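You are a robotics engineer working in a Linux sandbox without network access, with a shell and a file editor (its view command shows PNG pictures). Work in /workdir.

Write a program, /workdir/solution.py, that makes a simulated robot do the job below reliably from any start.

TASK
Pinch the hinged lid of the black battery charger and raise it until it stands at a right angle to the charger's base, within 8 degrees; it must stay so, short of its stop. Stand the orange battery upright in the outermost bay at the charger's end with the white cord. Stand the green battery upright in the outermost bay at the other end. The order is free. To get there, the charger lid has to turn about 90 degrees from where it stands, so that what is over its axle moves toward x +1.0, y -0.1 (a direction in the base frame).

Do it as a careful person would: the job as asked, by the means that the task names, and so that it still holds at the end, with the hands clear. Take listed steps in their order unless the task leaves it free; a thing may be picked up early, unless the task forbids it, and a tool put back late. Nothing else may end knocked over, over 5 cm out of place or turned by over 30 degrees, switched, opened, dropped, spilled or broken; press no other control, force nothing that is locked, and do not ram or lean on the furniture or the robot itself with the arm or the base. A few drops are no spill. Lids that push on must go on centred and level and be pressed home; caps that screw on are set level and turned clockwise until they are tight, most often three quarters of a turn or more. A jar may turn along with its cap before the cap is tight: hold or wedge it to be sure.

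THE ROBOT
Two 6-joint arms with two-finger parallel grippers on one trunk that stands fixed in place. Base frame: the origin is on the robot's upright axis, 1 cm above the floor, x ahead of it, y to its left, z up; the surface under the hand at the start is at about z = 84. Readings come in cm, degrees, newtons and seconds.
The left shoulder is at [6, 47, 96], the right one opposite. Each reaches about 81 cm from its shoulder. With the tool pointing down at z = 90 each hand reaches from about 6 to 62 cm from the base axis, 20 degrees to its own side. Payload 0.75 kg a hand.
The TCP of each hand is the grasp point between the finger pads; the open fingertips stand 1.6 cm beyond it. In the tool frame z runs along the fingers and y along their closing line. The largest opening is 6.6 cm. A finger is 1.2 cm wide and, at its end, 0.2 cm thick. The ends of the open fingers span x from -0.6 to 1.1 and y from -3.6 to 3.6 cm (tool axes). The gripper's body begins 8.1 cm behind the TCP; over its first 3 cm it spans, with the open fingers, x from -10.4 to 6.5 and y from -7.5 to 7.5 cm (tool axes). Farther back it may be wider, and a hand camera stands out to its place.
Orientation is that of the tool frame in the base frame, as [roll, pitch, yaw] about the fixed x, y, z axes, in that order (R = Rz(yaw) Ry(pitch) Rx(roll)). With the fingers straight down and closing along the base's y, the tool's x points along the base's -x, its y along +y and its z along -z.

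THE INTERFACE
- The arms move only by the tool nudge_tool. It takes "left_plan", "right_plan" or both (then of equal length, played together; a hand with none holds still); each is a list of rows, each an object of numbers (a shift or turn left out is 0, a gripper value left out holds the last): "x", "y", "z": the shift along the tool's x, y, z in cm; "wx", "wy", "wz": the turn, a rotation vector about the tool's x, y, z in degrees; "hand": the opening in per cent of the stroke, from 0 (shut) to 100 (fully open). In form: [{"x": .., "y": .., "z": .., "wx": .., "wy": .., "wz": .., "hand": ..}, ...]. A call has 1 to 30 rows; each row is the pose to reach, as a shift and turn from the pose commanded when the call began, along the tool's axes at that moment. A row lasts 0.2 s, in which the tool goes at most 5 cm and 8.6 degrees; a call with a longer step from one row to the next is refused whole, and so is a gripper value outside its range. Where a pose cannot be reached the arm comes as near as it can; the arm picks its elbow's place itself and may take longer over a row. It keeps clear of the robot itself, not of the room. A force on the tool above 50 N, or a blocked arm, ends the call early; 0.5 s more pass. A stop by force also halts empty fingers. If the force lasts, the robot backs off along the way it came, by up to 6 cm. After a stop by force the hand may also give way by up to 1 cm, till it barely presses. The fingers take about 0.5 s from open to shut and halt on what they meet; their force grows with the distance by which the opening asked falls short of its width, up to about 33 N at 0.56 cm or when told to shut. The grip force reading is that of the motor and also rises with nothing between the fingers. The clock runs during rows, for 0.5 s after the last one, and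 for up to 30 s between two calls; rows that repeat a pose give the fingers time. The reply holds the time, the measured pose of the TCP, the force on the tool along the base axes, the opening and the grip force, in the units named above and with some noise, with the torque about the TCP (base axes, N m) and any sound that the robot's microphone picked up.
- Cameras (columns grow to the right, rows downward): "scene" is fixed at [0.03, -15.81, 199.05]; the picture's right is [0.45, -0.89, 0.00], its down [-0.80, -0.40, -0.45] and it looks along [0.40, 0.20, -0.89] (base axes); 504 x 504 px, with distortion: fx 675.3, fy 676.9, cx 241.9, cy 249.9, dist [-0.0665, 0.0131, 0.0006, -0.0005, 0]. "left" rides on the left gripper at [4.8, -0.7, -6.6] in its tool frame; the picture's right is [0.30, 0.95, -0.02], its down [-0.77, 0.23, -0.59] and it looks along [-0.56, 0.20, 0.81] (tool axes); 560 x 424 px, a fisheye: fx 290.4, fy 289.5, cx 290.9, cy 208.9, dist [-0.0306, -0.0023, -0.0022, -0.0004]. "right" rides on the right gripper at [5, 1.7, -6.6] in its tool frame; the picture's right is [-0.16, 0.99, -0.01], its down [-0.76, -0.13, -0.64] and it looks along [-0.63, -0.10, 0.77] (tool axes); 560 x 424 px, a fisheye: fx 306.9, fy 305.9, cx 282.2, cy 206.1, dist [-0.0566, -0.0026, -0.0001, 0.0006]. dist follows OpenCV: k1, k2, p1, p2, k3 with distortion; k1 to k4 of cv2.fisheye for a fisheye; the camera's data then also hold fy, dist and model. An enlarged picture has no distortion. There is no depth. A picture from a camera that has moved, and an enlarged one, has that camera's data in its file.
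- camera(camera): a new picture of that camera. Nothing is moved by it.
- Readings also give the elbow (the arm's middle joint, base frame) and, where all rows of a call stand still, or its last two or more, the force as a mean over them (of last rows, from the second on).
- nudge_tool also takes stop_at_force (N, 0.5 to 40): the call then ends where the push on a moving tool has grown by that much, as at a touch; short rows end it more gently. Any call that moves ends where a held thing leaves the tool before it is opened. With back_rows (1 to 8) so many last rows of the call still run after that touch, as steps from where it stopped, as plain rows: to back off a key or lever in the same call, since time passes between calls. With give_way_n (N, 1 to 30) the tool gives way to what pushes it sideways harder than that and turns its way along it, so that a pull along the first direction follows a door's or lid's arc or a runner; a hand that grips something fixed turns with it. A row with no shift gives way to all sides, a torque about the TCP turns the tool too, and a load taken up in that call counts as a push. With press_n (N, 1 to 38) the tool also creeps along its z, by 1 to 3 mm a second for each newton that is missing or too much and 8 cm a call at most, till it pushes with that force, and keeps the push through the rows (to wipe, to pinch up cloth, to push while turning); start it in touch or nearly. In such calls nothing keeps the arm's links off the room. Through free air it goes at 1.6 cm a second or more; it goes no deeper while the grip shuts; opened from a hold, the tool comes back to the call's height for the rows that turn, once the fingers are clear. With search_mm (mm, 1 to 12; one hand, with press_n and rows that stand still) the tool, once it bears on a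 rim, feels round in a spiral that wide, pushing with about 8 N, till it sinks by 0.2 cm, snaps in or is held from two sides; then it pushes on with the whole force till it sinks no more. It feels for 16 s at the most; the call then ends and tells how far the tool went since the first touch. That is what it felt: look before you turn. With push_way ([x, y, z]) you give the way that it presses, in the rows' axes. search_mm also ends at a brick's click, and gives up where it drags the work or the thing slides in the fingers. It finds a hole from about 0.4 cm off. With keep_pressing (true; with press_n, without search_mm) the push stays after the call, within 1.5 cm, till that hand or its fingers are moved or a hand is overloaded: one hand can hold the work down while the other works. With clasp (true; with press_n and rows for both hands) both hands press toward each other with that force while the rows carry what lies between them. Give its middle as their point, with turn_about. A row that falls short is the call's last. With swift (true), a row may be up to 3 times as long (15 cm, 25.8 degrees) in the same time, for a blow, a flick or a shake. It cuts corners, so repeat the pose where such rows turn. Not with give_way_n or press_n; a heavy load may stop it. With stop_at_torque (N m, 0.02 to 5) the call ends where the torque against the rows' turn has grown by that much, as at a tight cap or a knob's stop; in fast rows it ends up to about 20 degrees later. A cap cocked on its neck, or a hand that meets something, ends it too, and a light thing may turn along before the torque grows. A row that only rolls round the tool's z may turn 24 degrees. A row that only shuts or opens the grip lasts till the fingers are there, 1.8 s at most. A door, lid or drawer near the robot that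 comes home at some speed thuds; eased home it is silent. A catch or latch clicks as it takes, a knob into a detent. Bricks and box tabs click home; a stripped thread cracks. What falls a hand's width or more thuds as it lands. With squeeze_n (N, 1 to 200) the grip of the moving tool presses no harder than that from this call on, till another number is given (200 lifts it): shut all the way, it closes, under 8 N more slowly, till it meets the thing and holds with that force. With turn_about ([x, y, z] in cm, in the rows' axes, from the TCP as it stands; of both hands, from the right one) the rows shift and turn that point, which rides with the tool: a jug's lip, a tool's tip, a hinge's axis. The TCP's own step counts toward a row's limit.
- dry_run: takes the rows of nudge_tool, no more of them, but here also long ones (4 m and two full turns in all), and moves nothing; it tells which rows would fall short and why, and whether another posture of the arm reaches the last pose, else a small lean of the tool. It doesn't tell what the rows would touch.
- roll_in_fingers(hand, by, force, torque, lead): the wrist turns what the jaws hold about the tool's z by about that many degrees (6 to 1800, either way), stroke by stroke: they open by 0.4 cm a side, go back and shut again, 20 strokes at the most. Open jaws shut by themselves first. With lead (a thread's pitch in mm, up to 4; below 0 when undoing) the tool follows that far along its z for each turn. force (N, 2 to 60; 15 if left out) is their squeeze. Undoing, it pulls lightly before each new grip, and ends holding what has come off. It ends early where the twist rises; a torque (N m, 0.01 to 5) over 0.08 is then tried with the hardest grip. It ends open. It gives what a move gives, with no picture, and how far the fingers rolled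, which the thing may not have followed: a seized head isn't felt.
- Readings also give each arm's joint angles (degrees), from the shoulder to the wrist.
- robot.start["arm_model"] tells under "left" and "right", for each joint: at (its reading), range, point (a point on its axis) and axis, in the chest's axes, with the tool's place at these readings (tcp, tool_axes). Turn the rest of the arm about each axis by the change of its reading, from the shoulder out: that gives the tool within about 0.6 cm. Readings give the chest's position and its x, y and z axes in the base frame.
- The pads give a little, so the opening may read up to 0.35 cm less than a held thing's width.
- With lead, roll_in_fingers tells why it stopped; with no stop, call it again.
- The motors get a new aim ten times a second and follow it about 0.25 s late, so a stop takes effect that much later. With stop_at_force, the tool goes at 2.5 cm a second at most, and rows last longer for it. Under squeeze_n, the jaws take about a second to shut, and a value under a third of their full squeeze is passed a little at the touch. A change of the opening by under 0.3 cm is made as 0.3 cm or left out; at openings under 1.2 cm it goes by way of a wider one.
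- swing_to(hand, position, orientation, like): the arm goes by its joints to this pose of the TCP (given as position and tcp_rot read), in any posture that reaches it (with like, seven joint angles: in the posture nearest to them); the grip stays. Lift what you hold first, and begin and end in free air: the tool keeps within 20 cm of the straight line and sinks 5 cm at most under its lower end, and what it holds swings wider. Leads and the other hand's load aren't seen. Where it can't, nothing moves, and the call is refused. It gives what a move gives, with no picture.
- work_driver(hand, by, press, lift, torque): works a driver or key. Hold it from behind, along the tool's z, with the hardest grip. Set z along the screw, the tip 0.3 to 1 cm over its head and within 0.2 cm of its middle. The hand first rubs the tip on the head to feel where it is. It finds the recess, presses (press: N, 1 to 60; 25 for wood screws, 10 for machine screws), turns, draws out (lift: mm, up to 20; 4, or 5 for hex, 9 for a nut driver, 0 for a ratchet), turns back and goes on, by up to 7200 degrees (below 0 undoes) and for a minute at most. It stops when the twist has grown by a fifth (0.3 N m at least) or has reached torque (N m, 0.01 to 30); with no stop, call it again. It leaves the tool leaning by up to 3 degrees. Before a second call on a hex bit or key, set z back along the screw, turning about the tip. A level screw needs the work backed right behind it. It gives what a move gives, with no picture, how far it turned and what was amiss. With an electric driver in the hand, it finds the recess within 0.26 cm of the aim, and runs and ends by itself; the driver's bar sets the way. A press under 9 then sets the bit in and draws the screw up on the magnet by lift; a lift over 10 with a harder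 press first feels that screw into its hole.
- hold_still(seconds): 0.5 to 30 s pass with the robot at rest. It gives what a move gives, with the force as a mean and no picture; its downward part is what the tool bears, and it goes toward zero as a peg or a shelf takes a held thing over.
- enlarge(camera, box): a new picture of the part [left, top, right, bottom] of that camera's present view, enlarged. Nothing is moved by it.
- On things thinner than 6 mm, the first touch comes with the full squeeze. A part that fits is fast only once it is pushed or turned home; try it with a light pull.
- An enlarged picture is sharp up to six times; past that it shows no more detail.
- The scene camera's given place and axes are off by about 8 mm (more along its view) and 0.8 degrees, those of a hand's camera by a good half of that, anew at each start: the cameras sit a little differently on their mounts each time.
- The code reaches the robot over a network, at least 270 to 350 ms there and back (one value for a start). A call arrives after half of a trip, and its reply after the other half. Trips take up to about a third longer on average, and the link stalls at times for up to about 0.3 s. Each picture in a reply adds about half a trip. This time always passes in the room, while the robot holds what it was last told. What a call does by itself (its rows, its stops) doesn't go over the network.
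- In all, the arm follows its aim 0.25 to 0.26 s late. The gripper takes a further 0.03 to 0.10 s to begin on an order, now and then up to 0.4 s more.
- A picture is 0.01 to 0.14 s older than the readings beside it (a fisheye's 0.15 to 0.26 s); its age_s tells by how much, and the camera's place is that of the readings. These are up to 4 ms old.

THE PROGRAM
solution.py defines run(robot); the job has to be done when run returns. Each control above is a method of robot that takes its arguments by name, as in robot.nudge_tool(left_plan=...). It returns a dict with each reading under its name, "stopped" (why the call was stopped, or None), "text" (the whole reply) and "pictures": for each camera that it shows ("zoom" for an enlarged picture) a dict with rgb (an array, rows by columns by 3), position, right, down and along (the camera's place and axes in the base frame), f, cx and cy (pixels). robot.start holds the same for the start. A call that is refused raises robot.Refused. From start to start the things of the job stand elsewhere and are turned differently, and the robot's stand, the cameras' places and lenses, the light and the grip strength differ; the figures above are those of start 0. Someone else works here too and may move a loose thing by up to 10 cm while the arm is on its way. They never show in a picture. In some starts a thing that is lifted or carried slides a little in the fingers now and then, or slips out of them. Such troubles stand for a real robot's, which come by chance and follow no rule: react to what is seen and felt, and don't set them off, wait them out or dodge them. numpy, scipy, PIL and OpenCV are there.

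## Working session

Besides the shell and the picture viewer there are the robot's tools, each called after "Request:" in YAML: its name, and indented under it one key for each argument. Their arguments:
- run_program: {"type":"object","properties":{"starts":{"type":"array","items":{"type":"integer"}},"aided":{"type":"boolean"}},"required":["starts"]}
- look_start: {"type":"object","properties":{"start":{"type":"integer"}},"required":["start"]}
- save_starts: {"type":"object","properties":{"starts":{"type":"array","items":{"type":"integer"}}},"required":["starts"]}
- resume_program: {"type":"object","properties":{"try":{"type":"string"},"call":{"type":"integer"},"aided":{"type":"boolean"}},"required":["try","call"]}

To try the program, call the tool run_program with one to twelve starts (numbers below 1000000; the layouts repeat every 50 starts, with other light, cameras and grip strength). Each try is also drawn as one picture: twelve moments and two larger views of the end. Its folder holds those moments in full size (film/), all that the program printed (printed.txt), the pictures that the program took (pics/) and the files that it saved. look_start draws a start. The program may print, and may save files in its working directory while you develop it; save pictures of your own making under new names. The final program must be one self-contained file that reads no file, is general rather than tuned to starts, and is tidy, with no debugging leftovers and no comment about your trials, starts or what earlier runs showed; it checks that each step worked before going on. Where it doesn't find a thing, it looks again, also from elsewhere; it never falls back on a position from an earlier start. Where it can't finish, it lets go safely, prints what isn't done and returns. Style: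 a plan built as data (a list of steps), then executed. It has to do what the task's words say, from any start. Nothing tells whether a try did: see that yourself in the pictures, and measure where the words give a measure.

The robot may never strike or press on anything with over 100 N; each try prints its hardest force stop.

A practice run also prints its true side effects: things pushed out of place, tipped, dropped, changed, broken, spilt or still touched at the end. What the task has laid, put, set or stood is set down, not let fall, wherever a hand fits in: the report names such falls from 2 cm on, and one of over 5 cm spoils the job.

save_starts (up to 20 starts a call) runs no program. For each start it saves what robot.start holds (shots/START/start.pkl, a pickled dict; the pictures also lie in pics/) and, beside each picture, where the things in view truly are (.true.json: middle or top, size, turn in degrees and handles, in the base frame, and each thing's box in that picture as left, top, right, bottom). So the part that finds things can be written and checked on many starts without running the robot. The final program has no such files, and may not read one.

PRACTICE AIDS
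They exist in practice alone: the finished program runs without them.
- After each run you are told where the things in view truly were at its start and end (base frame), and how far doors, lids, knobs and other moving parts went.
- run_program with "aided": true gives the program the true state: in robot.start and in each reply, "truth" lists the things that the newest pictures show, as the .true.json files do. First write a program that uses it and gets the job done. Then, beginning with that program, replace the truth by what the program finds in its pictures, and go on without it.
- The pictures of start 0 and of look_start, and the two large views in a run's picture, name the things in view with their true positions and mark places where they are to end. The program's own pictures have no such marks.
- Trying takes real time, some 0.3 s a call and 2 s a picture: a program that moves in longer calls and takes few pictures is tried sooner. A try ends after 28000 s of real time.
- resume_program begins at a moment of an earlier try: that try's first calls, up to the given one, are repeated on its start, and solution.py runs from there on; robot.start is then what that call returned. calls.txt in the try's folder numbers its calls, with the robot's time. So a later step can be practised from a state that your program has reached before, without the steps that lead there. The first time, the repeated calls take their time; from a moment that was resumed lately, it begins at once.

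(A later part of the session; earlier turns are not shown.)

Request:
run_program:
  starts: [40,41,42,43,44,45,46,47,48,49]

```text
start 40: the program ran to its end; ended at 455 s after 274 calls; force stops 0; side effects: none; picture: runs/023_start40/film.png
truly, at the start (base frame, cm): charger lid middle [52.6, 0.9, 91.8], turned to -0.0 degrees (shut 0.0, open 100.0); rechargeable battery middle [46.4, 10.8, 87.1], turned 11.0 degrees; first charger bay top [51.8, 4.5, 85.8], turned -92.0 degrees; rechargeable battery middle [49.8, -12.0, 87.1], turned -18.0 degrees; fourth charger bay top [51.5, -2.7, 85.8], turned -92.0 degrees; battery charger middle [51.7, 0.9, 88.0], turned -92.0 degrees; battery charger cord middle [54.5, -3.8, 87.9]; battery charger plug middle [57.1, -9.3, 86.7], turned -93.0 degrees
truly, at the end (base frame, cm): charger lid middle [55.5, 0.6, 94.6], turned to 89.9 degrees (shut 0.0, open 100.0); rechargeable battery middle [51.9, 4.3, 88.3], turned 21.0 degrees; first charger bay top [51.9, 4.3, 85.8], turned -92.0 degrees; rechargeable battery middle [51.6, -2.8, 88.3], turned 17.0 degrees; fourth charger bay top [51.6, -2.9, 85.8], turned -92.0 degrees; soap flaker crank middle [65.3, -37.7, 94.4], turned to 0.0 degrees (shut 0.0, open 360.0); first charger contact middle [54.9, 4.2, 95.5], slid to -0.0 (shut 0.0, open 0.4); fourth charger contact middle [54.7, -3.0, 95.5], slid to -0.0 (shut 0.0, open 0.4); battery charger plug middle [57.5, -9.5, 86.7], turned -93.0 degrees; second charger contact middle [54.8, 1.8, 95.5], slid to -0.0 (shut 0.0, open 0.4); third charger contact middle [54.7, -0.6, 95.5], slid to -0.0 (shut 0.0, open 0.4); battery charger cord middle [54.7, -4.0, 87.6]; battery charger middle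 [51.8, 0.7, 88.0], turned -92.0 degrees; torch switch middle [66.6, -18.0, 89.4], slid to 0.0 (shut 0.0, open 0.8)
truly, parts that move: charger lid turns from 0 (shut) to 100 (open) degrees: -0 at the start, -0 to 90 on the way, 89.9 at the end; soap flaker crank turns from 0 (shut) to 360 (open) degrees: 0 at the start, 0 to 0 on the way, 0 at the end; torch switch slides from 0 (shut) to 8 (open) mm: 0 at the start, 0 to 0 on the way, 0 at the end; torch crank turns from 0 (shut) to 360 (open) degrees: 0 at the start, 0 to 0 on the way, 0 at the end; flake drawer slides from 0 (shut) to 80 (open) mm: 0 at the start, 0 to 0 on the way, 0 at the end; stain spray trigger turns from 0 (shut) to 18 (open) degrees: -0 at the start, -0 to -0 on the way, -0 at the end; first charger contact slides from 0 (shut) to 4 (open) mm: -0 at the start, -0 to -0 on the way, -0 at the end; second charger contact slides from 0 (shut) to 4 (open) mm: -0 at the start, -0 to -0 on the way, -0 at the end

start 41: the program ran to its end; ended at 457 s after 273 calls; force stops 0; side effects: none; picture: runs/023_start41/film.png
truly, at the start (base frame, cm): charger lid middle [49.4, -6.1, 91.5], turned to -0.0 degrees (shut 0.0, open 100.0); rechargeable battery middle [33.9, 16.0, 86.9], turned 29.0 degrees; first charger bay top [48.2, -2.5, 85.5], turned -86.0 degrees; rechargeable battery middle [32.0, -17.6, 86.9], turned -90.0 degrees; fourth charger bay top [48.6, -9.7, 85.5], turned -86.0 degrees; battery charger cord middle [51.8, -10.6, 87.6]; battery charger middle [48.4, -6.1, 87.8], turned -86.0 degrees; battery charger plug middle [54.9, -15.7, 86.5], turned -87.0 degrees; torch crank middle [64.8, -21.2, 90.8], turned to 0.0 degrees (shut 0.0, open 360.0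)
truly, at the end (base frame, cm): charger lid middle [52.2, -5.9, 94.3], turned to 89.8 degrees (shut 0.0, open 100.0); rechargeable battery middle [48.2, -2.5, 88.1], turned 37.0 degrees; first charger bay top [48.2, -2.5, 85.5], turned -87.0 degrees; rechargeable battery middle [48.6, -9.7, 88.1], turned -61.0 degrees; fourth charger bay top [48.6, -9.7, 85.5], turned -87.0 degrees; fourth charger contact middle [51.7, -9.5, 95.3], slid to -0.0 (shut 0.0, open 0.4); third charger contact middle [51.5, -7.1, 95.3], slid to -0.0 (shut 0.0, open 0.4); battery charger plug middle [54.9, -15.7, 86.5], turned -87.0 degrees; battery charger cord middle [51.8, -10.6, 87.6]; second charger contact middle [51.4, -4.7, 95.3], slid to -0.0 (shut 0.0, open 0.4); battery charger middle [48.4, -6.1, 87.8], turned -87.0 degrees; first charger contact middle [51.2, -2.3, 95.3], slid to -0.0 (shut 0.0, open 0.4); soap flaker crank middle [66.0, -43.1, 94.1], turned to 0.0 degrees (shut 0.0, open 360.0); torch crank middle [64.8, -21.2, 90.8], turned to 0.0 degrees (shut 0.0, open 360.0)
truly, parts that move: charger lid turns from 0 (shut) to 100 (open) degrees: -0 at the start, -0 to 89.8 on the way, 89.8 at the end; torch crank turns from 0 (shut) to 360 (open) degrees: 0 at the start, 0 to 0 on the way, 0 at the end; soap flaker crank turns from 0 (shut) to 360 (open) degrees: 0 at the start, 0 to 0 on the way, 0 at the end; torch switch slides from 0 (shut) to 8 (open) mm: 0 at the start, 0 to 0 on the way, 0 at the end; stain spray trigger turns from 0 (shut) to 18 (open) degrees: -0 at the start, -0 to -0 on the way, -0 at the end; fourth charger contact slides from 0 (shut) to 4 (open) mm: -0 at the start, -0 to -0 on the way, -0 at the end; first charger contact slides from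 0 (shut) to 4 (open) mm: -0 at the start, -0 to -0 on the way, -0 at the end; third charger contact slides from 0 (shut) to 4 (open) mm: -0 at the start, -0 to -0 on the way, -0 at the end

start 42: the program ran to its end; ended at 356 s after 203 calls; force stops 0; side effects: none; picture: runs/023_start42/film.png
truly, at the start (base frame, cm): charger lid middle [46.6, 8.2, 92.6], turned to -0.0 degrees (shut 0.0, open 100.0); rechargeable battery middle [28.6, 19.2, 87.9], turned 89.0 degrees; first charger bay top [45.7, 11.9, 86.6], turned -91.0 degrees; rechargeable battery middle [34.9, -15.0, 87.9], turned -14.0 degrees; battery charger plug middle [48.4, -2.4, 87.4], turned -108.0 degrees; battery charger cord middle [48.5, 3.9, 89.5]; battery charger middle [45.6, 8.3, 88.8], turned -91.0 degrees; torch crank middle [58.7, -3.3, 91.9], turned to 0.0 degrees (shut 0.0, open 360.0); torch switch middle [63.0, -7.5, 90.2], slid to 0.0 (shut 0.0, open 0.8); dynamo torch middle [61.7, -4.9, 87.9], turned -64.0 degrees; soap flaker crank middle [60.7, -29.8, 95.2], turned to 0.0 degrees (shut 0.0, open 360.0)
truly, at the end (base frame, cm): charger lid middle [49.4, 8.2, 95.4], turned to 90.8 degrees (shut 0.0, open 100.0); rechargeable battery middle [45.7, 11.9, 89.1], turned 115.0 degrees; first charger bay top [45.7, 11.8, 86.6], turned -91.0 degrees; rechargeable battery middle [45.7, 4.6, 89.1], turned 0.0 degrees; fourth charger bay top [45.6, 4.6, 86.6], turned -91.0 degrees; first charger contact middle [48.8, 11.8, 96.4], slid to -0.0 (shut 0.0, open 0.4); second charger contact middle [48.7, 9.4, 96.4], slid to -0.0 (shut 0.0, open 0.4); third charger contact middle [48.7, 7.0, 96.4], slid to -0.0 (shut 0.0, open 0.4); soap flaker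 crank middle [60.7, -29.8, 95.2], turned to 0.0 degrees (shut 0.0, open 360.0); battery charger middle [45.7, 8.2, 88.8], turned -91.0 degrees; fourth charger contact middle [48.7, 4.6, 96.4], slid to -0.0 (shut 0.0, open 0.4); battery charger cord middle [48.8, 3.8, 89.7]; battery charger plug middle [48.7, -2.4, 87.3], turned -106.0 degrees; grater drum middle [69.4, -29.9, 98.9], turned to 0.0 degrees (shut 0.0, open 360.0); torch crank middle [58.7, -3.3, 91.9], turned to 0.0 degrees (shut 0.0, open 360.0); flake drawer middle [68.5, -29.9, 88.1], slid to 0.0 (shut 0.0, open 8.0)
truly, parts that move: charger lid turns from 0 (shut) to 100 (open) degrees: -0 at the start, -0 to 90.8 on the way, 90.8 at the end; torch crank turns from 0 (shut) to 360 (open) degrees: 0 at the start, 0 to 0 on the way, 0 at the end; torch switch slides from 0 (shut) to 8 (open) mm: 0 at the start, 0 to 0 on the way, 0 at the end; soap flaker crank turns from 0 (shut) to 360 (open) degrees: 0 at the start, 0 to 0 on the way, 0 at the end; grater drum turns from 0 (shut) to 360 (open) degrees: 0 at the start, 0 to 0 on the way, 0 at the end; fourth charger contact slides from 0 (shut) to 4 (open) mm: -0 at the start, -0 to -0 on the way, -0 at the end; second charger contact slides from 0 (shut) to 4 (open) mm: -0 at the start, -0 to -0 on the way, -0 at the end; stain spray trigger turns from 0 (shut) to 18 (open) degrees: -0 at the start, -0 to -0 on the way, -0 at the end

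start 43: the program ran to its end; ended at 410 s after 239 calls; force stops 0; side effects: none; picture: runs/023_start43/film.png
truly, at the start (base frame, cm): charger lid middle [43.6, 4.5, 91.3], turned to -0.0 degrees (shut 0.0, open 100.0); rechargeable battery middle [27.4, 8.9, 86.7], turned -37.0 degrees; first charger bay top [42.6, 8.1, 85.3], turned -89.0 degrees; rechargeable battery middle [24.2, -13.6, 86.7], turned 22.0 degrees; fourth charger bay top [42.8, 0.9, 85.3], turned -89.0 degrees; battery charger middle [42.7, 4.5, 87.6], turned -89.0 degrees; battery charger cord middle [45.9, -0.1, 87.4]; battery charger plug middle [48.8, -5.3, 86.3], turned -89.0 degrees; torch crank middle [58.5, -4.1, 90.6], turned to 0.0 degrees (shut 0.0, open 360.0); soap flaker crank middle [58.8, -33.2, 93.9], turned to 0.0 degrees (shut 0.0, open 360.0); torch switch middle [63.7, -7.0, 89.0], slid to 0.0 (shut 0.0, open 0.8); dynamo torch middle [61.8, -4.9, 86.6], turned -50.0 degrees
truly, at the end (base frame, cm): charger lid middle [46.7, 4.6, 94.1], turned to 92.8 degrees (shut 0.0, open 100.0); rechargeable battery middle [42.7, 8.2, 87.9], turned -10.0 degrees; first charger bay top [42.7, 8.2, 85.3], turned -89.0 degrees; rechargeable battery middle [42.8, 1.0, 87.9], turned 51.0 degrees; fourth charger bay top [42.8, 1.0, 85.3], turned -89.0 degrees; first charger contact middle [45.9, 8.2, 95.1], slid to -0.0 (shut 0.0, open 0.4); soap flaker crank middle [58.8, -33.2, 93.9], turned to 0.0 degrees (shut 0.0, open 360.0); second charger contact middle [46.0, 5.8, 95.1], slid to -0.0 (shut 0.0, open 0.4); third charger contact middle [46.0, 3.4, 95.1], slid to -0.0 (shut 0.0, open 0.4); battery charger middle [42.8, 4.6, 87.6], turned -89.0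 degrees; fourth charger contact middle [46.0, 1.0, 95.1], slid to -0.0 (shut 0.0, open 0.4); battery charger plug middle [48.8, -5.3, 86.3], turned -90.0 degrees; battery charger cord middle [45.9, 0.0, 87.4]; flake drawer middle [66.6, -33.0, 86.8], slid to 0.0 (shut 0.0, open 8.0); linen napkin middle [62.4, 17.9, 84.3], its own corners [[48.3, 29.2, 84.2], [51.2, 3.9, 84.2], [76.4, 6.9, 84.2], [73.4, 31.8, 84.2]], 98% lying open; torch crank middle [58.5, -4.1, 90.6], turned to 0.0 degrees (shut 0.0, open 360.0)
truly, parts that move: charger lid turns from 0 (shut) to 100 (open) degrees: -0 at the start, -0 to 92.9 on the way, 92.8 at the end; torch crank turns from 0 (shut) to 360 (open) degrees: 0 at the start, 0 to 0 on the way, 0 at the end; soap flaker crank turns from 0 (shut) to 360 (open) degrees: 0 at the start, 0 to 0 on the way, 0 at the end; torch switch slides from 0 (shut) to 8 (open) mm: 0 at the start, 0 to 0 on the way, 0 at the end; flake drawer slides from 0 (shut) to 80 (open) mm: 0 at the start, 0 to 0 on the way, 0 at the end; stain spray trigger turns from 0 (shut) to 18 (open) degrees: -0 at the start, -0 to -0 on the way, -0 at the end; fourth charger contact slides from 0 (shut) to 4 (open) mm: -0 at the start, -0 to -0 on the way, -0 at the end; first charger contact slides from 0 (shut) to 4 (open) mm: -0 at the start, -0 to -0 on the way, -0 at the end

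start 44: the program ran to its end; ended at 387 s after 208 calls; force stops 0; side effects: none; picture: runs/023_start44/film.png
truly, at the start (base frame, cm): charger lid middle [46.0, 3.6, 91.3], turned to -0.0 degrees (shut 0.0, open 100.0); rechargeable battery middle [39.2, 19.9, 86.7], turned 50.0 degrees; first charger bay top [44.8, 7.1, 85.3], turned -86.0 degrees; rechargeable battery middle [41.8, -4.5, 86.7], turned 120.0 degrees; fourth charger bay top [45.3, -0.1, 85.3], turned -86.0 degrees; battery charger cord middle [48.4, -0.8, 87.4]; battery charger middle [45.0, 3.5, 87.6], turned -86.0 degrees; battery charger plug middle [51.6, -5.4, 86.3], turned -82.0 degrees; torch switch middle [56.7, -14.8, 89.0], slid to 0.0 (shut 0.0, open 0.8); torch crank middle [58.4, -9.2, 90.6], turned to 0.0 degrees (shut 0.0, open 360.0); dynamo torch middle [58.4, -12.6, 86.6], turned -127.0 degrees; linen napkin middle [64.2, 17.7, 84.3], its own corners [[49.7, 28.4, 84.2], [53.6, 3.2, 84.2], [78.7, 7.2, 84.2], [74.7, 32.0, 84.2]], 98% lying open; soap flaker crank middle [62.6, -33.5, 93.9], turned to 0.0 degrees (shut 0.0, open 360.0)
truly, at the end (base frame, cm): charger lid middle [49.2, 3.7, 94.1], turned to 90.1 degrees (shut 0.0, open 100.0); rechargeable battery middle [45.5, 7.2, 87.9], turned 45.0 degrees; first charger bay top [45.4, 7.3, 85.3], turned -90.0 degrees; rechargeable battery middle [45.4, 0.2, 87.9], turned 162.0 degrees; fourth charger bay top [45.4, 0.1, 85.3], turned -90.0 degrees; first charger contact middle [48.4, 7.3, 95.1], slid to -0.0 (shut 0.0, open 0.4); second charger contact middle [48.4, 4.9, 95.1], slid to -0.0 (shut 0.0, open 0.4); soap flaker crank middle [62.6, -33.5, 93.9], turned to 0.0 degrees (shut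 0.0, open 360.0); torch switch middle [56.7, -14.8, 89.0], slid to 0.0 (shut 0.0, open 0.8); third charger contact middle [48.5, 2.5, 95.1], slid to -0.0 (shut 0.0, open 0.4); fourth charger contact middle [48.5, 0.1, 95.1], slid to -0.0 (shut 0.0, open 0.4); battery charger middle [45.4, 3.7, 87.6], turned -90.0 degrees; battery charger plug middle [51.9, -5.9, 86.2], turned -87.0 degrees; dynamo torch middle [58.4, -12.6, 86.6], turned -127.0 degrees; torch crank middle [58.4, -9.2, 90.6], turned to 0.0 degrees (shut 0.0, open 360.0); battery charger cord middle [48.5, -1.0, 86.7]
truly, parts that move: charger lid turns from 0 (shut) to 100 (open) degrees: -0 at the start, -0 to 90.3 on the way, 90.1 at the end; torch switch slides from 0 (shut) to 8 (open) mm: 0 at the start, 0 to 0 on the way, 0 at the end; torch crank turns from 0 (shut) to 360 (open) degrees: 0 at the start, 0 to 0 on the way, 0 at the end; soap flaker crank turns from 0 (shut) to 360 (open) degrees: 0 at the start, 0 to 0 on the way, 0 at the end; fourth charger contact slides from 0 (shut) to 4 (open) mm: -0 at the start, -0 to -0 on the way, -0 at the end; stain spray trigger turns from 0 (shut) to 18 (open) degrees: -0 at the start, -0 to -0 on the way, -0 at the end; first charger contact slides from 0 (shut) to 4 (open) mm: -0 at the start, -0 to -0 on the way, -0 at the end; peg jaw turns from 0 (shut) to 20 (open) degrees: -0 at the start, -0 to -0 on the way, -0 at the end

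start 45: the program ran to its end; ended at 475 s after 297 calls; force stops 0; side effects: none; picture: runs/023_start45/film.png
truly, at the start (base frame, cm): charger lid middle [45.1, 3.9, 93.2], turned to -0.0 degrees (shut 0.0, open 100.0); rechargeable battery middle [37.2, 18.2, 88.5], turned -104.0 degrees; rechargeable battery middle [28.7, -17.6, 88.5], turned -29.0 degrees; fourth charger bay top [44.1, 0.3, 87.2], turned -90.0 degrees; battery charger middle [44.2, 3.9, 89.4], turned -90.0 degrees; battery charger cord middle [47.4, -0.8, 88.5]; battery charger plug middle [51.2, -5.1, 88.1], turned -81.0 degrees; torch switch middle [57.5, -9.9, 90.8], slid to 0.0 (shut 0.0, open 0.8); torch crank middle [58.9, -4.1, 92.4], turned to 0.0 degrees (shut 0.0, open 360.0); dynamo torch middle [59.1, -7.6, 88.5], turned -123.0 degrees; linen napkin middle [64.3, 16.5, 86.1], its own corners [[50.6, 28.4, 86.0], [52.7, 2.9, 86.0], [78.0, 5.0, 86.0], [75.9, 30.0, 86.0]], 98% lying open; soap flaker crank middle [58.9, -34.4, 95.8], turned to 0.0 degrees (shut 0.0, open 360.0)
truly, at the end (base frame, cm): charger lid middle [48.4, 4.3, 95.9], turned to 88.5 degrees (shut 0.0, open 100.0); rechargeable battery middle [44.8, 8.0, 89.7], turned -89.0 degrees; first charger bay top [44.7, 7.9, 87.2], turned -90.0 degrees; rechargeable battery middle [44.8, 0.6, 89.7], turned 3.0 degrees; fourth charger bay top [44.7, 0.7, 87.2], turned -90.0 degrees; first charger contact middle [47.7, 7.9, 96.9], slid to -0.0 (shut 0.0, open 0.4); soap flaker crank middle [58.9, -34.4, 95.8], turned to 0.0 degrees (shut 0.0, open 360.0); second charger contact middle [47.7, 5.5, 96.9], slid to -0.0 (shut 0.0, open 0.4); third charger contact middle [47.7, 3.1, 96.9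], slid to -0.0 (shut 0.0, open 0.4); battery charger middle [44.7, 4.3, 89.4], turned -90.0 degrees; fourth charger contact middle [47.6, 0.7, 96.9], slid to -0.0 (shut 0.0, open 0.4); battery charger plug middle [51.4, -4.9, 88.1], turned -83.0 degrees; torch switch middle [57.5, -9.9, 90.8], slid to 0.0 (shut 0.0, open 0.8); battery charger cord middle [47.9, -0.4, 88.9]; flake drawer middle [66.7, -34.5, 88.7], slid to 0.0 (shut 0.0, open 8.0); dynamo torch middle [59.1, -7.6, 88.5], turned -123.0 degrees
truly, parts that move: charger lid turns from 0 (shut) to 100 (open) degrees: -0 at the start, -0 to 88.6 on the way, 88.5 at the end; torch switch slides from 0 (shut) to 8 (open) mm: 0 at the start, 0 to 0 on the way, 0 at the end; torch crank turns from 0 (shut) to 360 (open) degrees: 0 at the start, 0 to 0 on the way, 0 at the end; soap flaker crank turns from 0 (shut) to 360 (open) degrees: 0 at the start, 0 to 0 on the way, 0 at the end; flake drawer slides from 0 (shut) to 80 (open) mm: 0 at the start, 0 to 0 on the way, 0 at the end; fourth charger contact slides from 0 (shut) to 4 (open) mm: -0 at the start, -0 to -0 on the way, -0 at the end; second charger contact slides from 0 (shut) to 4 (open) mm: -0 at the start, -0 to -0 on the way, -0 at the end; stain spray trigger turns from 0 (shut) to 18 (open) degrees: -0 at the start, -0 to -0 on the way, -0 at the end

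start 46: the program ran to its end; ended at 359 s after 198 calls; force stops 0; side effects: none; picture: runs/023_start46/film.png
truly, at the start (base frame, cm): charger lid middle [55.1, 2.0, 91.8], turned to -0.0 degrees (shut 0.0, open 100.0); rechargeable battery middle [36.5, 16.8, 87.1], turned -162.0 degrees; first charger bay top [54.5, 5.7, 85.8], turned -95.0 degrees; rechargeable battery middle [48.0, -16.8, 87.1], turned 58.0 degrees; battery charger cord middle [56.8, -2.8, 87.9]; battery charger middle [54.1, 2.1, 88.0], turned -95.0 degrees; battery charger plug middle [59.1, -8.4, 86.7], turned -96.0 degrees
truly, at the end (base frame, cm): charger lid middle [58.0, 1.8, 94.6], turned to 89.9 degrees (shut 0.0, open 100.0); rechargeable battery middle [54.5, 5.8, 88.3], turned -150.0 degrees; first charger bay top [54.6, 5.7, 85.8], turned -95.0 degrees; rechargeable battery middle [53.9, -1.4, 88.3], turned 86.0 degrees; fourth charger bay top [54.0, -1.5, 85.8], turned -95.0 degrees; soap flaker crank middle [65.9, -37.1, 94.4], turned to 0.0 degrees (shut 0.0, open 360.0); first charger contact middle [57.6, 5.5, 95.5], slid to -0.0 (shut 0.0, open 0.4); second charger contact middle [57.4, 3.1, 95.5], slid to -0.0 (shut 0.0, open 0.4); fourth charger contact middle [57.0, -1.7, 95.5], slid to -0.0 (shut 0.0, open 0.4); battery charger plug middle [59.1, -8.4, 86.7], turned -96.0 degrees; third charger contact middle [57.2, 0.7, 95.5], slid to -0.0 (shut 0.0, open 0.4); battery charger middle [54.3, 2.1, 88.0], turned -95.0 degrees
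truly, parts that move: charger lid turns from 0 (shut) to 100 (open) degrees: -0 at the start, -0 to 90 on the way, 89.9 at the end; soap flaker crank turns from 0 (shut) to 360 (open) degrees: 0 at the start, 0 to 0 on the way, 0 at the end; torch switch slides from 0 (shut) to 8 (open) mm: 0 at the start, 0 to 0 on the way, 0 at the end; torch crank turns from 0 (shut) to 360 (open) degrees: 0 at the start, 0 to 0 on the way, 0 at the end; flake drawer slides from 0 (shut) to 80 (open) mm: 0 at the start, 0 to 0 on the way, 0 at the end; stain spray trigger turns from 0 (shut) to 18 (open) degrees: -0 at the start, -0 to -0 on the way, -0 at the end; fourth charger contact slides from 0 (shut) to 4 (open) mm: -0 at the start, -0 to -0 on the way, -0 at the end; first charger contact slides from 0 (shut) to 4 (open) mm: -0 at the start, -0 to -0 on the way, -0 at the end

start 47: the program ran to its end; ended at 338 s after 185 calls; force stops 0; side effects: none; picture: runs/023_start47/film.png
truly, at the start (base frame, cm): charger lid middle [46.4, 3.2, 91.4], turned to -0.0 degrees (shut 0.0, open 100.0); rechargeable battery middle [38.1, 26.1, 86.8], turned -88.0 degrees; first charger bay top [45.7, 6.8, 85.4], turned -95.0 degrees; rechargeable battery middle [29.9, -7.3, 86.8], turned -125.0 degrees; fourth charger bay top [45.1, -0.3, 85.4], turned -95.0 degrees; battery charger cord middle [48.1, -1.7, 87.5]; battery charger middle [45.4, 3.3, 87.7], turned -95.0 degrees; battery charger plug middle [50.3, -7.2, 86.4], turned -96.0 degrees; torch crank middle [59.1, -4.4, 90.7], turned to 0.0 degrees (shut 0.0, open 360.0); torch switch middle [60.3, -10.3, 89.1], slid to 0.0 (shut 0.0, open 0.8); dynamo torch middle [60.7, -7.5, 86.7],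 turned -99.0 degrees; soap flaker crank middle [57.2, -36.0, 94.0], turned to 0.0 degrees (shut 0.0, open 360.0); linen napkin middle [66.5, 14.4, 84.4], its own corners [[53.7, 27.2, 84.3], [53.8, 1.6, 84.3], [79.2, 1.9, 84.3], [79.0, 26.9, 84.3]], 98% lying open
truly, at the end (base frame, cm): charger lid middle [49.3, 2.7, 94.2], turned to 89.7 degrees (shut 0.0, open 100.0); rechargeable battery middle [46.0, 6.8, 88.0], turned -81.0 degrees; first charger bay top [46.0, 6.7, 85.4], turned -96.0 degrees; rechargeable battery middle [45.3, -0.4, 88.0], turned -110.0 degrees; fourth charger bay top [45.2, -0.4, 85.4], turned -96.0 degrees; soap flaker crank middle [57.2, -36.0, 94.0], turned to 0.0 degrees (shut 0.0, open 360.0); first charger contact middle [49.0, 6.4, 95.2], slid to -0.0 (shut 0.0, open 0.4); second charger contact middle [48.7, 4.0, 95.2], slid to -0.0 (shut 0.0, open 0.4); third charger contact middle [48.4, 1.6, 95.2], slid to -0.0 (shut 0.0, open 0.4); battery charger plug middle [50.3, -7.2, 86.4], turned -96.0 degrees; fourth charger contact middle [48.2, -0.8, 95.2], slid to -0.0 (shut 0.0, open 0.4); battery charger middle [45.6, 3.1, 87.7], turned -96.0 degrees; battery charger cord middle [48.1, -1.8, 87.5]; flake drawer middle [64.9, -36.7, 86.9], slid to 0.0 (shut 0.0, open 8.0); torch switch middle [60.3, -10.3, 89.1], slid to 0.0 (shut 0.0, open 0.8); torch crank middle [59.1, -4.4, 90.7], turned to 0.0 degrees (shut 0.0, open 360.0)
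truly, parts that move: charger lid turns from 0 (shut) to 100 (open) degrees: -0 at the start, -0 to 89.9 on the way, 89.7 at the end; torch crank turns from 0 (shut) to 360 (open) degrees: 0 at the start, 0 to 0 on the way, 0 at the end; torch switch slides from 0 (shut) to 8 (open) mm: 0 at the start, 0 to 0 on the way, 0 at the end; soap flaker crank turns from 0 (shut) to 360 (open) degrees: 0 at the start, 0 to 0 on the way, 0 at the end; flake drawer slides from 0 (shut) to 80 (open) mm: 0 at the start, 0 to 0 on the way, 0 at the end; first charger contact slides from 0 (shut) to 4 (open) mm: -0 at the start, -0 to -0 on the way, -0 at the end; stain spray trigger turns from 0 (shut) to 18 (open) degrees: -0 at the start, -0 to -0 on the way, -0 at the end; fourth charger contact slides from 0 (shut) to 4 (open) mm: -0 at the start, -0 to -0 on the way, -0 at the end

start 48: the program ran to its end; ended at 511 s after 328 calls; force stops 0; side effects: none; picture: runs/023_start48/film.png
truly, at the start (base frame, cm): charger lid middle [53.2, 8.8, 91.6], turned to -0.0 degrees (shut 0.0, open 100.0); rechargeable battery middle [35.0, 13.6, 86.9], turned 141.0 degrees; first charger bay top [51.8, 12.3, 85.6], turned -84.0 degrees; rechargeable battery middle [35.3, -11.2, 86.9], turned -14.0 degrees; fourth charger bay top [52.6, 5.1, 85.6], turned -84.0 degrees; battery charger middle [52.2, 8.7, 87.8], turned -84.0 degrees; battery charger cord middle [55.6, 4.8, 88.4]; battery charger plug middle [56.6, -1.2, 86.4], turned -103.0 degrees
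truly, at the end (base frame, cm): charger lid middle [56.4, 8.9, 94.3], turned to 87.3 degrees (shut 0.0, open 100.0); rechargeable battery middle [52.5, 12.1, 88.1], turned 172.0 degrees; first charger bay top [52.5, 12.2, 85.6], turned -85.0 degrees; rechargeable battery middle [53.2, 5.0, 88.1], turned 15.0 degrees; fourth charger bay top [53.1, 5.0, 85.6], turned -85.0 degrees; first charger contact middle [55.3, 12.5, 95.3], slid to -0.0 (shut 0.0, open 0.4); second charger contact middle [55.5, 10.1, 95.3], slid to -0.0 (shut 0.0, open 0.4); third charger contact middle [55.8, 7.7, 95.3], slid to -0.0 (shut 0.0, open 0.4); battery charger middle [52.8, 8.6, 87.8], turned -85.0 degrees; fourth charger contact middle [56.0, 5.3, 95.3], slid to -0.0 (shut 0.0, open 0.4); battery charger cord middle [56.0, 4.3, 86.9]
truly, parts that move: charger lid turns from 0 (shut) to 100 (open) degrees: -0 at the start, -0 to 87.4 on the way, 87.3 at the end; torch crank turns from 0 (shut) to 360 (open) degrees: 0 at the start, 0 to 0 on the way, 0 at the end; soap flaker crank turns from 0 (shut) to 360 (open) degrees: 0 at the start, 0 to 0 on the way, 0 at the end; torch switch slides from 0 (shut) to 8 (open) mm: 0 at the start, 0 to 0 on the way, 0 at the end; first charger contact slides from 0 (shut) to 4 (open) mm: -0 at the start, -0 to -0 on the way, -0 at the end; third charger contact slides from 0 (shut) to 4 (open) mm: -0 at the start, -0 to -0 on the way, -0 at the end; flake drawer slides from 0 (shut) to 80 (open) mm: 0 at the start, 0 to 0 on the way, 0 at the end; fourth charger contact slides from 0 (shut) to 4 (open) mm: -0 at the start, -0 to -0 on the way, -0 at the end
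Trouble: the orange battery is not in view
Trouble: the orange battery is not in view

start 49: the program ran to its end; ended at 413 s after 237 calls; force stops 0; side effects: none; picture: runs/023_start49/film.png
truly, at the start (base frame, cm): charger lid middle [48.3, 1.4, 91.6], turned to -0.0 degrees (shut 0.0, open 100.0); rechargeable battery middle [34.6, 20.3, 86.9], turned -63.0 degrees; rechargeable battery middle [38.5, -19.6, 86.9], turned 82.0 degrees; fourth charger bay top [47.5, -2.3, 85.6], turned -86.0 degrees; battery charger middle [47.3, 1.3, 87.8], turned -86.0 degrees; battery charger cord middle [50.7, -3.1, 87.7]; battery charger plug middle [53.9, -8.3, 86.5], turned -86.0 degrees; torch crank middle [61.7, -8.4, 90.9], turned to 0.0 degrees (shut 0.0, open 360.0)
truly, at the end (base frame, cm): charger lid middle [51.2, 1.7, 94.4], turned to 91.2 degrees (shut 0.0, open 100.0); rechargeable battery middle [47.2, 5.2, 88.1], turned -36.0 degrees; first charger bay top [47.3, 5.1, 85.6], turned -87.0 degrees; rechargeable battery middle [47.7, -2.1, 88.1], turned 125.0 degrees; fourth charger bay top [47.6, -2.1, 85.6], turned -87.0 degrees; first charger contact middle [50.4, 5.2, 95.3], slid to -0.0 (shut 0.0, open 0.4); second charger contact middle [50.5, 2.9, 95.3], slid to -0.0 (shut 0.0, open 0.4); fourth charger contact middle [50.7, -1.9, 95.3], slid to -0.0 (shut 0.0, open 0.4); soap flaker crank middle [65.2, -35.6, 94.2], turned to 0.0 degrees (shut 0.0, open 360.0); battery charger plug middle [53.9, -8.3, 86.5], turned -87.0 degrees; third charger contact middle [50.6, 0.5, 95.3], slid to -0.0 (shut 0.0, open 0.4); battery charger cord middle [50.8, -3.0, 87.7]; battery charger middle [47.4, 1.5, 87.8], turned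 -87.0 degrees; torch crank middle [61.7, -8.4, 90.9], turned to 0.0 degrees (shut 0.0, open 360.0)
truly, parts that move: charger lid turns from 0 (shut) to 100 (open) degrees: -0 at the start, -0 to 91.2 on the way, 91.2 at the end; torch crank turns from 0 (shut) to 360 (open) degrees: 0 at the start, 0 to 0 on the way, 0 at the end; soap flaker crank turns from 0 (shut) to 360 (open) degrees: 0 at the start, 0 to 0 on the way, 0 at the end; torch switch slides from 0 (shut) to 8 (open) mm: 0 at the start, 0 to 0 on the way, 0 at the end; stain spray trigger turns from 0 (shut) to 18 (open) degrees: -0 at the start, -0 to -0 on the way, -0 at the end; first charger contact slides from 0 (shut) to 4 (open) mm: -0 at the start, -0 to -0 on the way, -0 at the end; fourth charger contact slides from 0 (shut) to 4 (open) mm: -0 at the start, -0 to -0 on the way, -0 at the end; flake drawer slides from 0 (shut) to 80 (open) mm: 0 at the start, 0 to 0 on the way, 0 at the end
```

View /workdir/runs/023_start48/film.png

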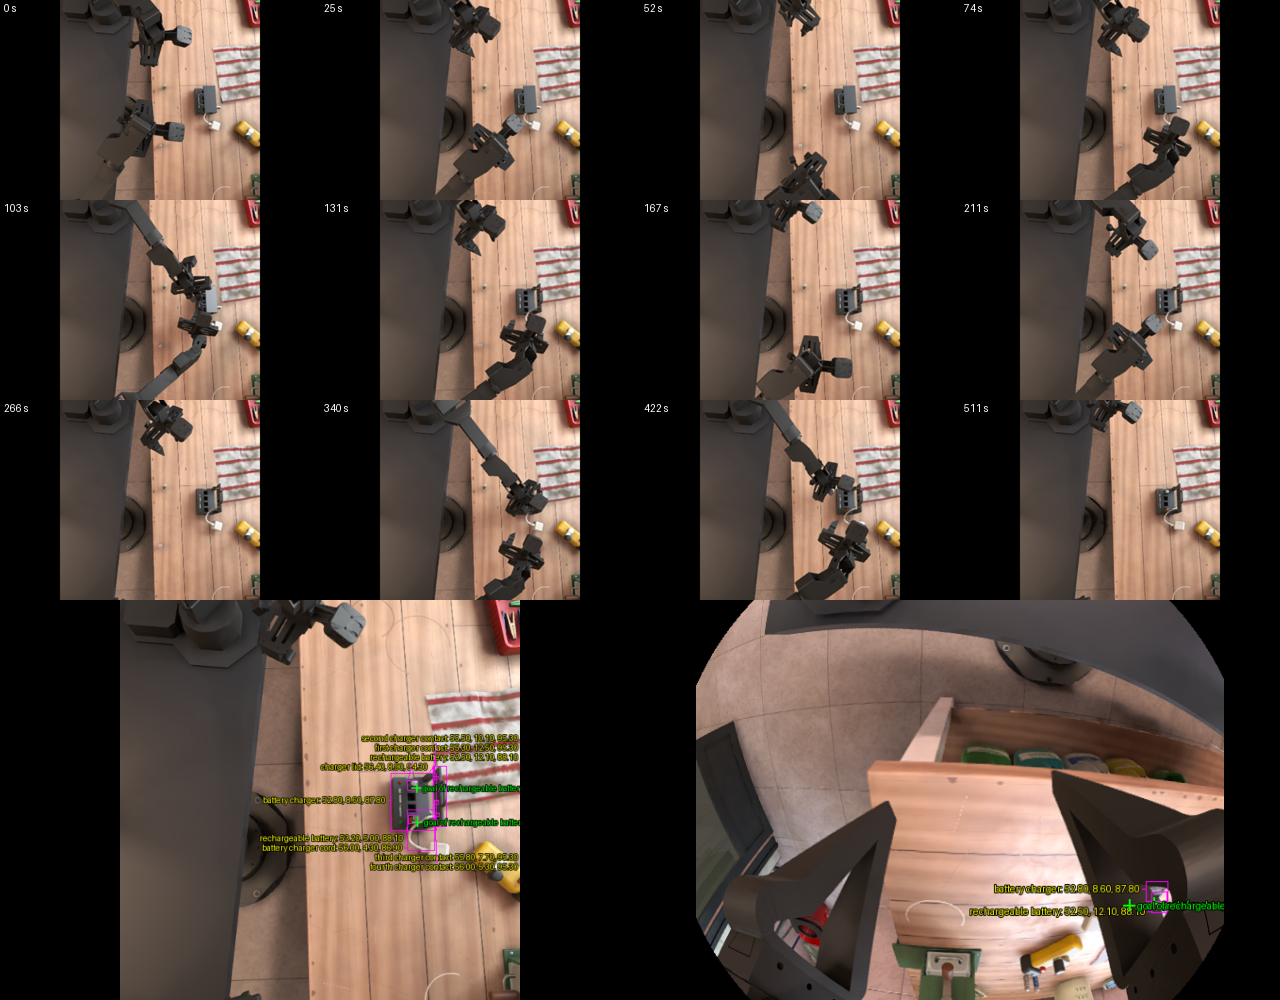

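```bash
cd /workdir && ls runs/023_start48 runs/023_start48/film && ls runs/023_start48/pics | grep png | tr '\n' ' ' && cat runs/023_start48/printed.txt && for s in 40 41 42 43 44 45 46 47 49; do echo "$s: $(cat runs/023_start$s/printed.txt)"; done; cat dev/debug.py
```

```text
runs/023_start48:
calls.txt
film
film.png
pics
printed.txt
solution.py

runs/023_start48/film:
00_0s.png
01_25s.png
02_52s.png
03_74s.png
04_103s.png
05_131s.png
06_167s.png
07_211s.png
08_266s.png
09_340s.png
10_422s.png
11_511s.png
000_left.png 000_right.png 000_scene.png 002_left.png 004_right.png 005_scene.png 006_zoom.png 010_zoom.png 011_zoom.png 014_right.png 015_zoom.png 016_zoom.png 017_zoom.png 019_right.png 021_zoom.png 022_zoom.png 023_zoom.png 025_left.png 026_zoom.png 029_left.png 032_zoom.png 033_zoom.png 036_right.png 037_zoom.png 038_zoom.png 039_zoom.png 042_right.png 043_zoom.png 045_left.png 048_left.png 051_zoom.png 052_zoom.png 055_left.png 056_zoom.png 059_zoom.png 062_zoom.png 066_zoom.png 071_zoom.png 074_zoom.png 076_zoom.png 099_zoom.png 100_zoom.png 101_zoom.png 103_zoom.png 105_right.png 106_zoom.png 107_zoom.png 108_zoom.png 111_right.png 112_zoom.png 113_zoom.png 114_zoom.png 116_left.png 117_zoom.png 120_left.png 124_zoom.png 125_zoom.png 126_zoom.png 129_right.png 130_zoom.png 131_zoom.png 133_right.png 134_zoom.png 135_zoom.png 136_zoom.png 139_left.png 141_left.png 144_zoom.png 145_zoom.png 146_zoom.png 152_zoom.png 153_zoom.png 156_right.png 157_zoom.png 158_zoom.png 159_zoom.png 161_right.png 162_zoom.png 163_zoom.png 164_zoom.png 166_left.png 167_zoom.png 170_left.png 173_zoom.png 174_zoom.png 176_right.png 177_zoom.png 178_zoom.png 179_zoom.png 182_right.png 183_zoom.png 184_zoom.png 186_left.png 188_left.png 192_zoom.png 193_zoom.png 194_zoom.png 199_zoom.png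 200_zoom.png 203_right.png 204_zoom.png 205_zoom.png 206_zoom.png 208_right.png 209_zoom.png 210_zoom.png 211_zoom.png 216_zoom.png 218_zoom.png 220_zoom.png 228_zoom.png 229_zoom.png 233_zoom.png 234_zoom.png 240_zoom.png 241_zoom.png 256_zoom.png 257_zoom.png 271_zoom.png 272_zoom.png 275_zoom.png 276_zoom.png 282_zoom.png 283_zoom.png 286_left.png 287_zoom.png 291_zoom.png 293_zoom.png 295_zoom.png 307_zoom.png 308_zoom.png 313_zoom.png 314_zoom.png 322_zoom.png 323_zoom.png 343_zoom.png 344_zoom.png 356_zoom.png 357_zoom.png 359_zoom.png 360_zoom.png 367_zoom.png 368_zoom.png Trouble: the orange battery is not in view
Trouble: the orange battery is not in view
40: 
41: 
42: 
43: 
44: 
45: 
46: 
47: 
49: 


import pickle, time, sys
np.set_printoptions(precision=2, suppress=True, linewidth=200)
LOG=[];TXT=open('trace.txt','w');STATE={}
def say(*a): print(*a,file=TXT,flush=True)
def pack(pic):
    if not hasattr(pic,'jpg'): pic.jpg=cv2.imencode('.jpg',pic.rgb,[1,97])[1]
    return dict(jpg=pic.jpg,position=pic.pose[:3,3],right=pic.pose[:3,0],down=pic.pose[:3,1],along=pic.pose[:3,2],f=pic.focal[0],fy=pic.focal[1],cx=pic.centre[0],cy=pic.centre[1],model=pic.lens,dist=pic.dist,blockers=[(s.points,m) for s,m in pic.blockers])
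_search=Fit.search
def search(self,*a):
    pose,sup=_search(self,*a)
    d=inv(self.pose)@pose
    LOG.append(dict(pics=[pack(p) for p,_ in self.views],rows=self.shape.rows.astype('f4'),solids=[s.points for s in self.shape.solids],guess=self.pose,pose=pose,sup=sup,spread=self.spread,pivot=self.pivot,args=a,by=sys._getframe(1).f_code.co_name))
    say('   fit#%d %s'%(len(LOG)-1,LOG[-1]['by']),apply(d,self.pivot)-self.pivot,turn_vector(d).round(1),'sup %.2f'%sup)
    return pose,sup
Fit.search=search
def wrap(cls,name,after):
    f=getattr(cls,name)
    def g(self,*a,**k):
        r=f(self,*a,**k);after(self,r,*a);return r
    setattr(cls,name,g)
def rel(j,b): b=inv(j.charger)@b;return '%s %s'%(b[:3,3],b[:3,2])
wrap(Job,'survey',lambda j,r:say('SURVEY t',j.arms[0].readings['t'],j.charger[:3,3],'yaw %.1f lid %.1f'%(heading(j.charger[:3,0]),j.lid),*[c+rel(j,b) for c,b in j.seats.items()],'cord',j.cord_side,np.array(list(j.least_tint.values()))) or STATE.update(job=j))
wrap(Job,'find_battery',lambda j,r,c:say('FOUND t',j.arms[0].readings['t'],c,r and rel(j,j.batteries[c])))
wrap(Job,'pick',lambda j,r,a,*_:say('PICKED',a.name,a.gap,a.joints(a.read_pose).round(0),a.offset))
wrap(TransferPlanner,'plan',lambda p,T,b:say('PLAN',T.arm.name,'cost %.2f'%T.cost,T.width,T.to_bay,T.grip[:3,2],rel(p,T.way[-1]@inv(T.grip))))
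def _m(j,r,a,c,*_):
    m=j.aim(a,j.bay(c))
    say(' MEASURE t',a.readings['t'],c,'h %.2f'%m.height,'miss',m.miss[:2].round(3)*10,'mm tilt %.1f'%m.tilt,'held',apply(a.held,GRIP_HEIGHT*EZ),a.held[:3,2],a.gap)
wrap(Job,'measure',_m)
def _s(j,r,a,*_):
    LOG[-1].update(arm=a.name,read=a.read_pose,true=a.pose,charger=j.charger,mount=a.mount,joints=a.readings[a.name+'_joint angles'],lid=j.lid)
    say('  sight',a.name,a.offset,turn_vector(a.skew).round(1))
wrap(Job,'sight',_s)
wrap(Job,'track',lambda j,r,a:say('TRACK',j.charger[:3,3],'yaw %.1f'%heading(j.charger[:3,0])))
_bi=batteries_in
def batteries_in(p,c,ch,least):
    for s,b in _bi(p,c,ch,least):
        say('  cand %.2f'%s,c,(inv(ch)@b)[:3,3],b[:3,2],'tint %.2f'%sleeve_tint(p,b,c));yield s,b
_cc=cord_cover
def cord_cover(*a): r=_cc(*a);say('  cord',a[2],round(r,3));return r
_lg=Job.let_go
def lg(self):
    if sys.exc_info()[1]: say('TROUBLE t',self.arms[0].readings['t'],sys.exc_info()[1])
    _lg(self)
Job.let_go=lg
_creep=Job.creep
def creep(self,arm,bay,level):
    path=[];push=arm.push
    def p(*a): push(*a);h,m,_,_=self.aim(arm,bay);path.append('%.1f,%.1f,%.1f'%(m[0]*10,m[1]*10,h*10))
    arm.push=p
    try: _creep(self,arm,bay,level)
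    finally: del arm.push
    say('  creep',level,len(path),' '.join(path))
Job.creep=creep
_run=run
def run(robot):
    t=time.time()
    try: _run(robot)
    finally:
        j=STATE.get('job');print('lid %.1f'%j.lid if j else '','wall %d'%(time.time()-t))
        pickle.dump(LOG,open('log.pkl','wb'))
```

```bash
cd /workdir && cat dev/mont.py; python3 - <<'E'
import cv2,numpy as np
d='runs/023_start48/pics/'
names='105_right 106_zoom 107_zoom 108_zoom 111_right 112_zoom 113_zoom 114_zoom 124_zoom 125_zoom 129_right 130_zoom 208_right 209_zoom 210_zoom 211_zoom'.split()
ims=[]
for n in names:
    im=cv2.imread(d+n+'.png'); im=cv2.resize(im,(360,int(360*im.shape[0]/im.shape[1])),interpolation=cv2.INTER_AREA)
    c=np.zeros((360,360,3),np.uint8); c[:im.shape[0]]=im[:360]
    cv2.putText(c,n,(4,16),0,0.55,(255,255,0),1); ims.append(c)
cv2.imwrite('pics/s48.png',np.vstack([np.hstack(ims[i:i+4]) for i in range(0,16,4)]))
E
cat runs/023_start48/pics/111_right.json
```

```text
import sys
from PIL import Image
def mont(files,out,cols=3,flip=False,scale=1):
    ims=[Image.open(f).convert('RGB') for f in files]
    ims=[i.rotate(180) if flip and 'scene' not in f else i for i,f in zip(ims,files)]
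    if scale!=1: ims=[i.resize((int(i.width*scale),int(i.height*scale)),Image.LANCZOS) for i in ims]
    w=max(i.width for i in ims);h=max(i.height for i in ims)
    rows=(len(ims)+cols-1)//cols
    m=Image.new('RGB',(w*cols,h*rows))
    for k,i in enumerate(ims): m.paste(i,((k%cols)*w,(k//cols)*h))
    m.save(out)
if __name__=='__main__':
    mont(sys.argv[4:],sys.argv[1],int(sys.argv[2]),sys.argv[3]=='1')
{"position": [32.6, -12.86, 111.81], "right": [-0.6001, 0.7913, -0.1173], "down": [0.6771, 0.5806, 0.4522], "along": [0.4259, 0.1919, -0.8842], "f": 290.5, "cx": 281.1, "cy": 213.3, "fy": 289.6, "dist": [-0.0488, 0.0093, -0.0053, 0.0005], "model": "fisheye", "age_s": 0.204}
```

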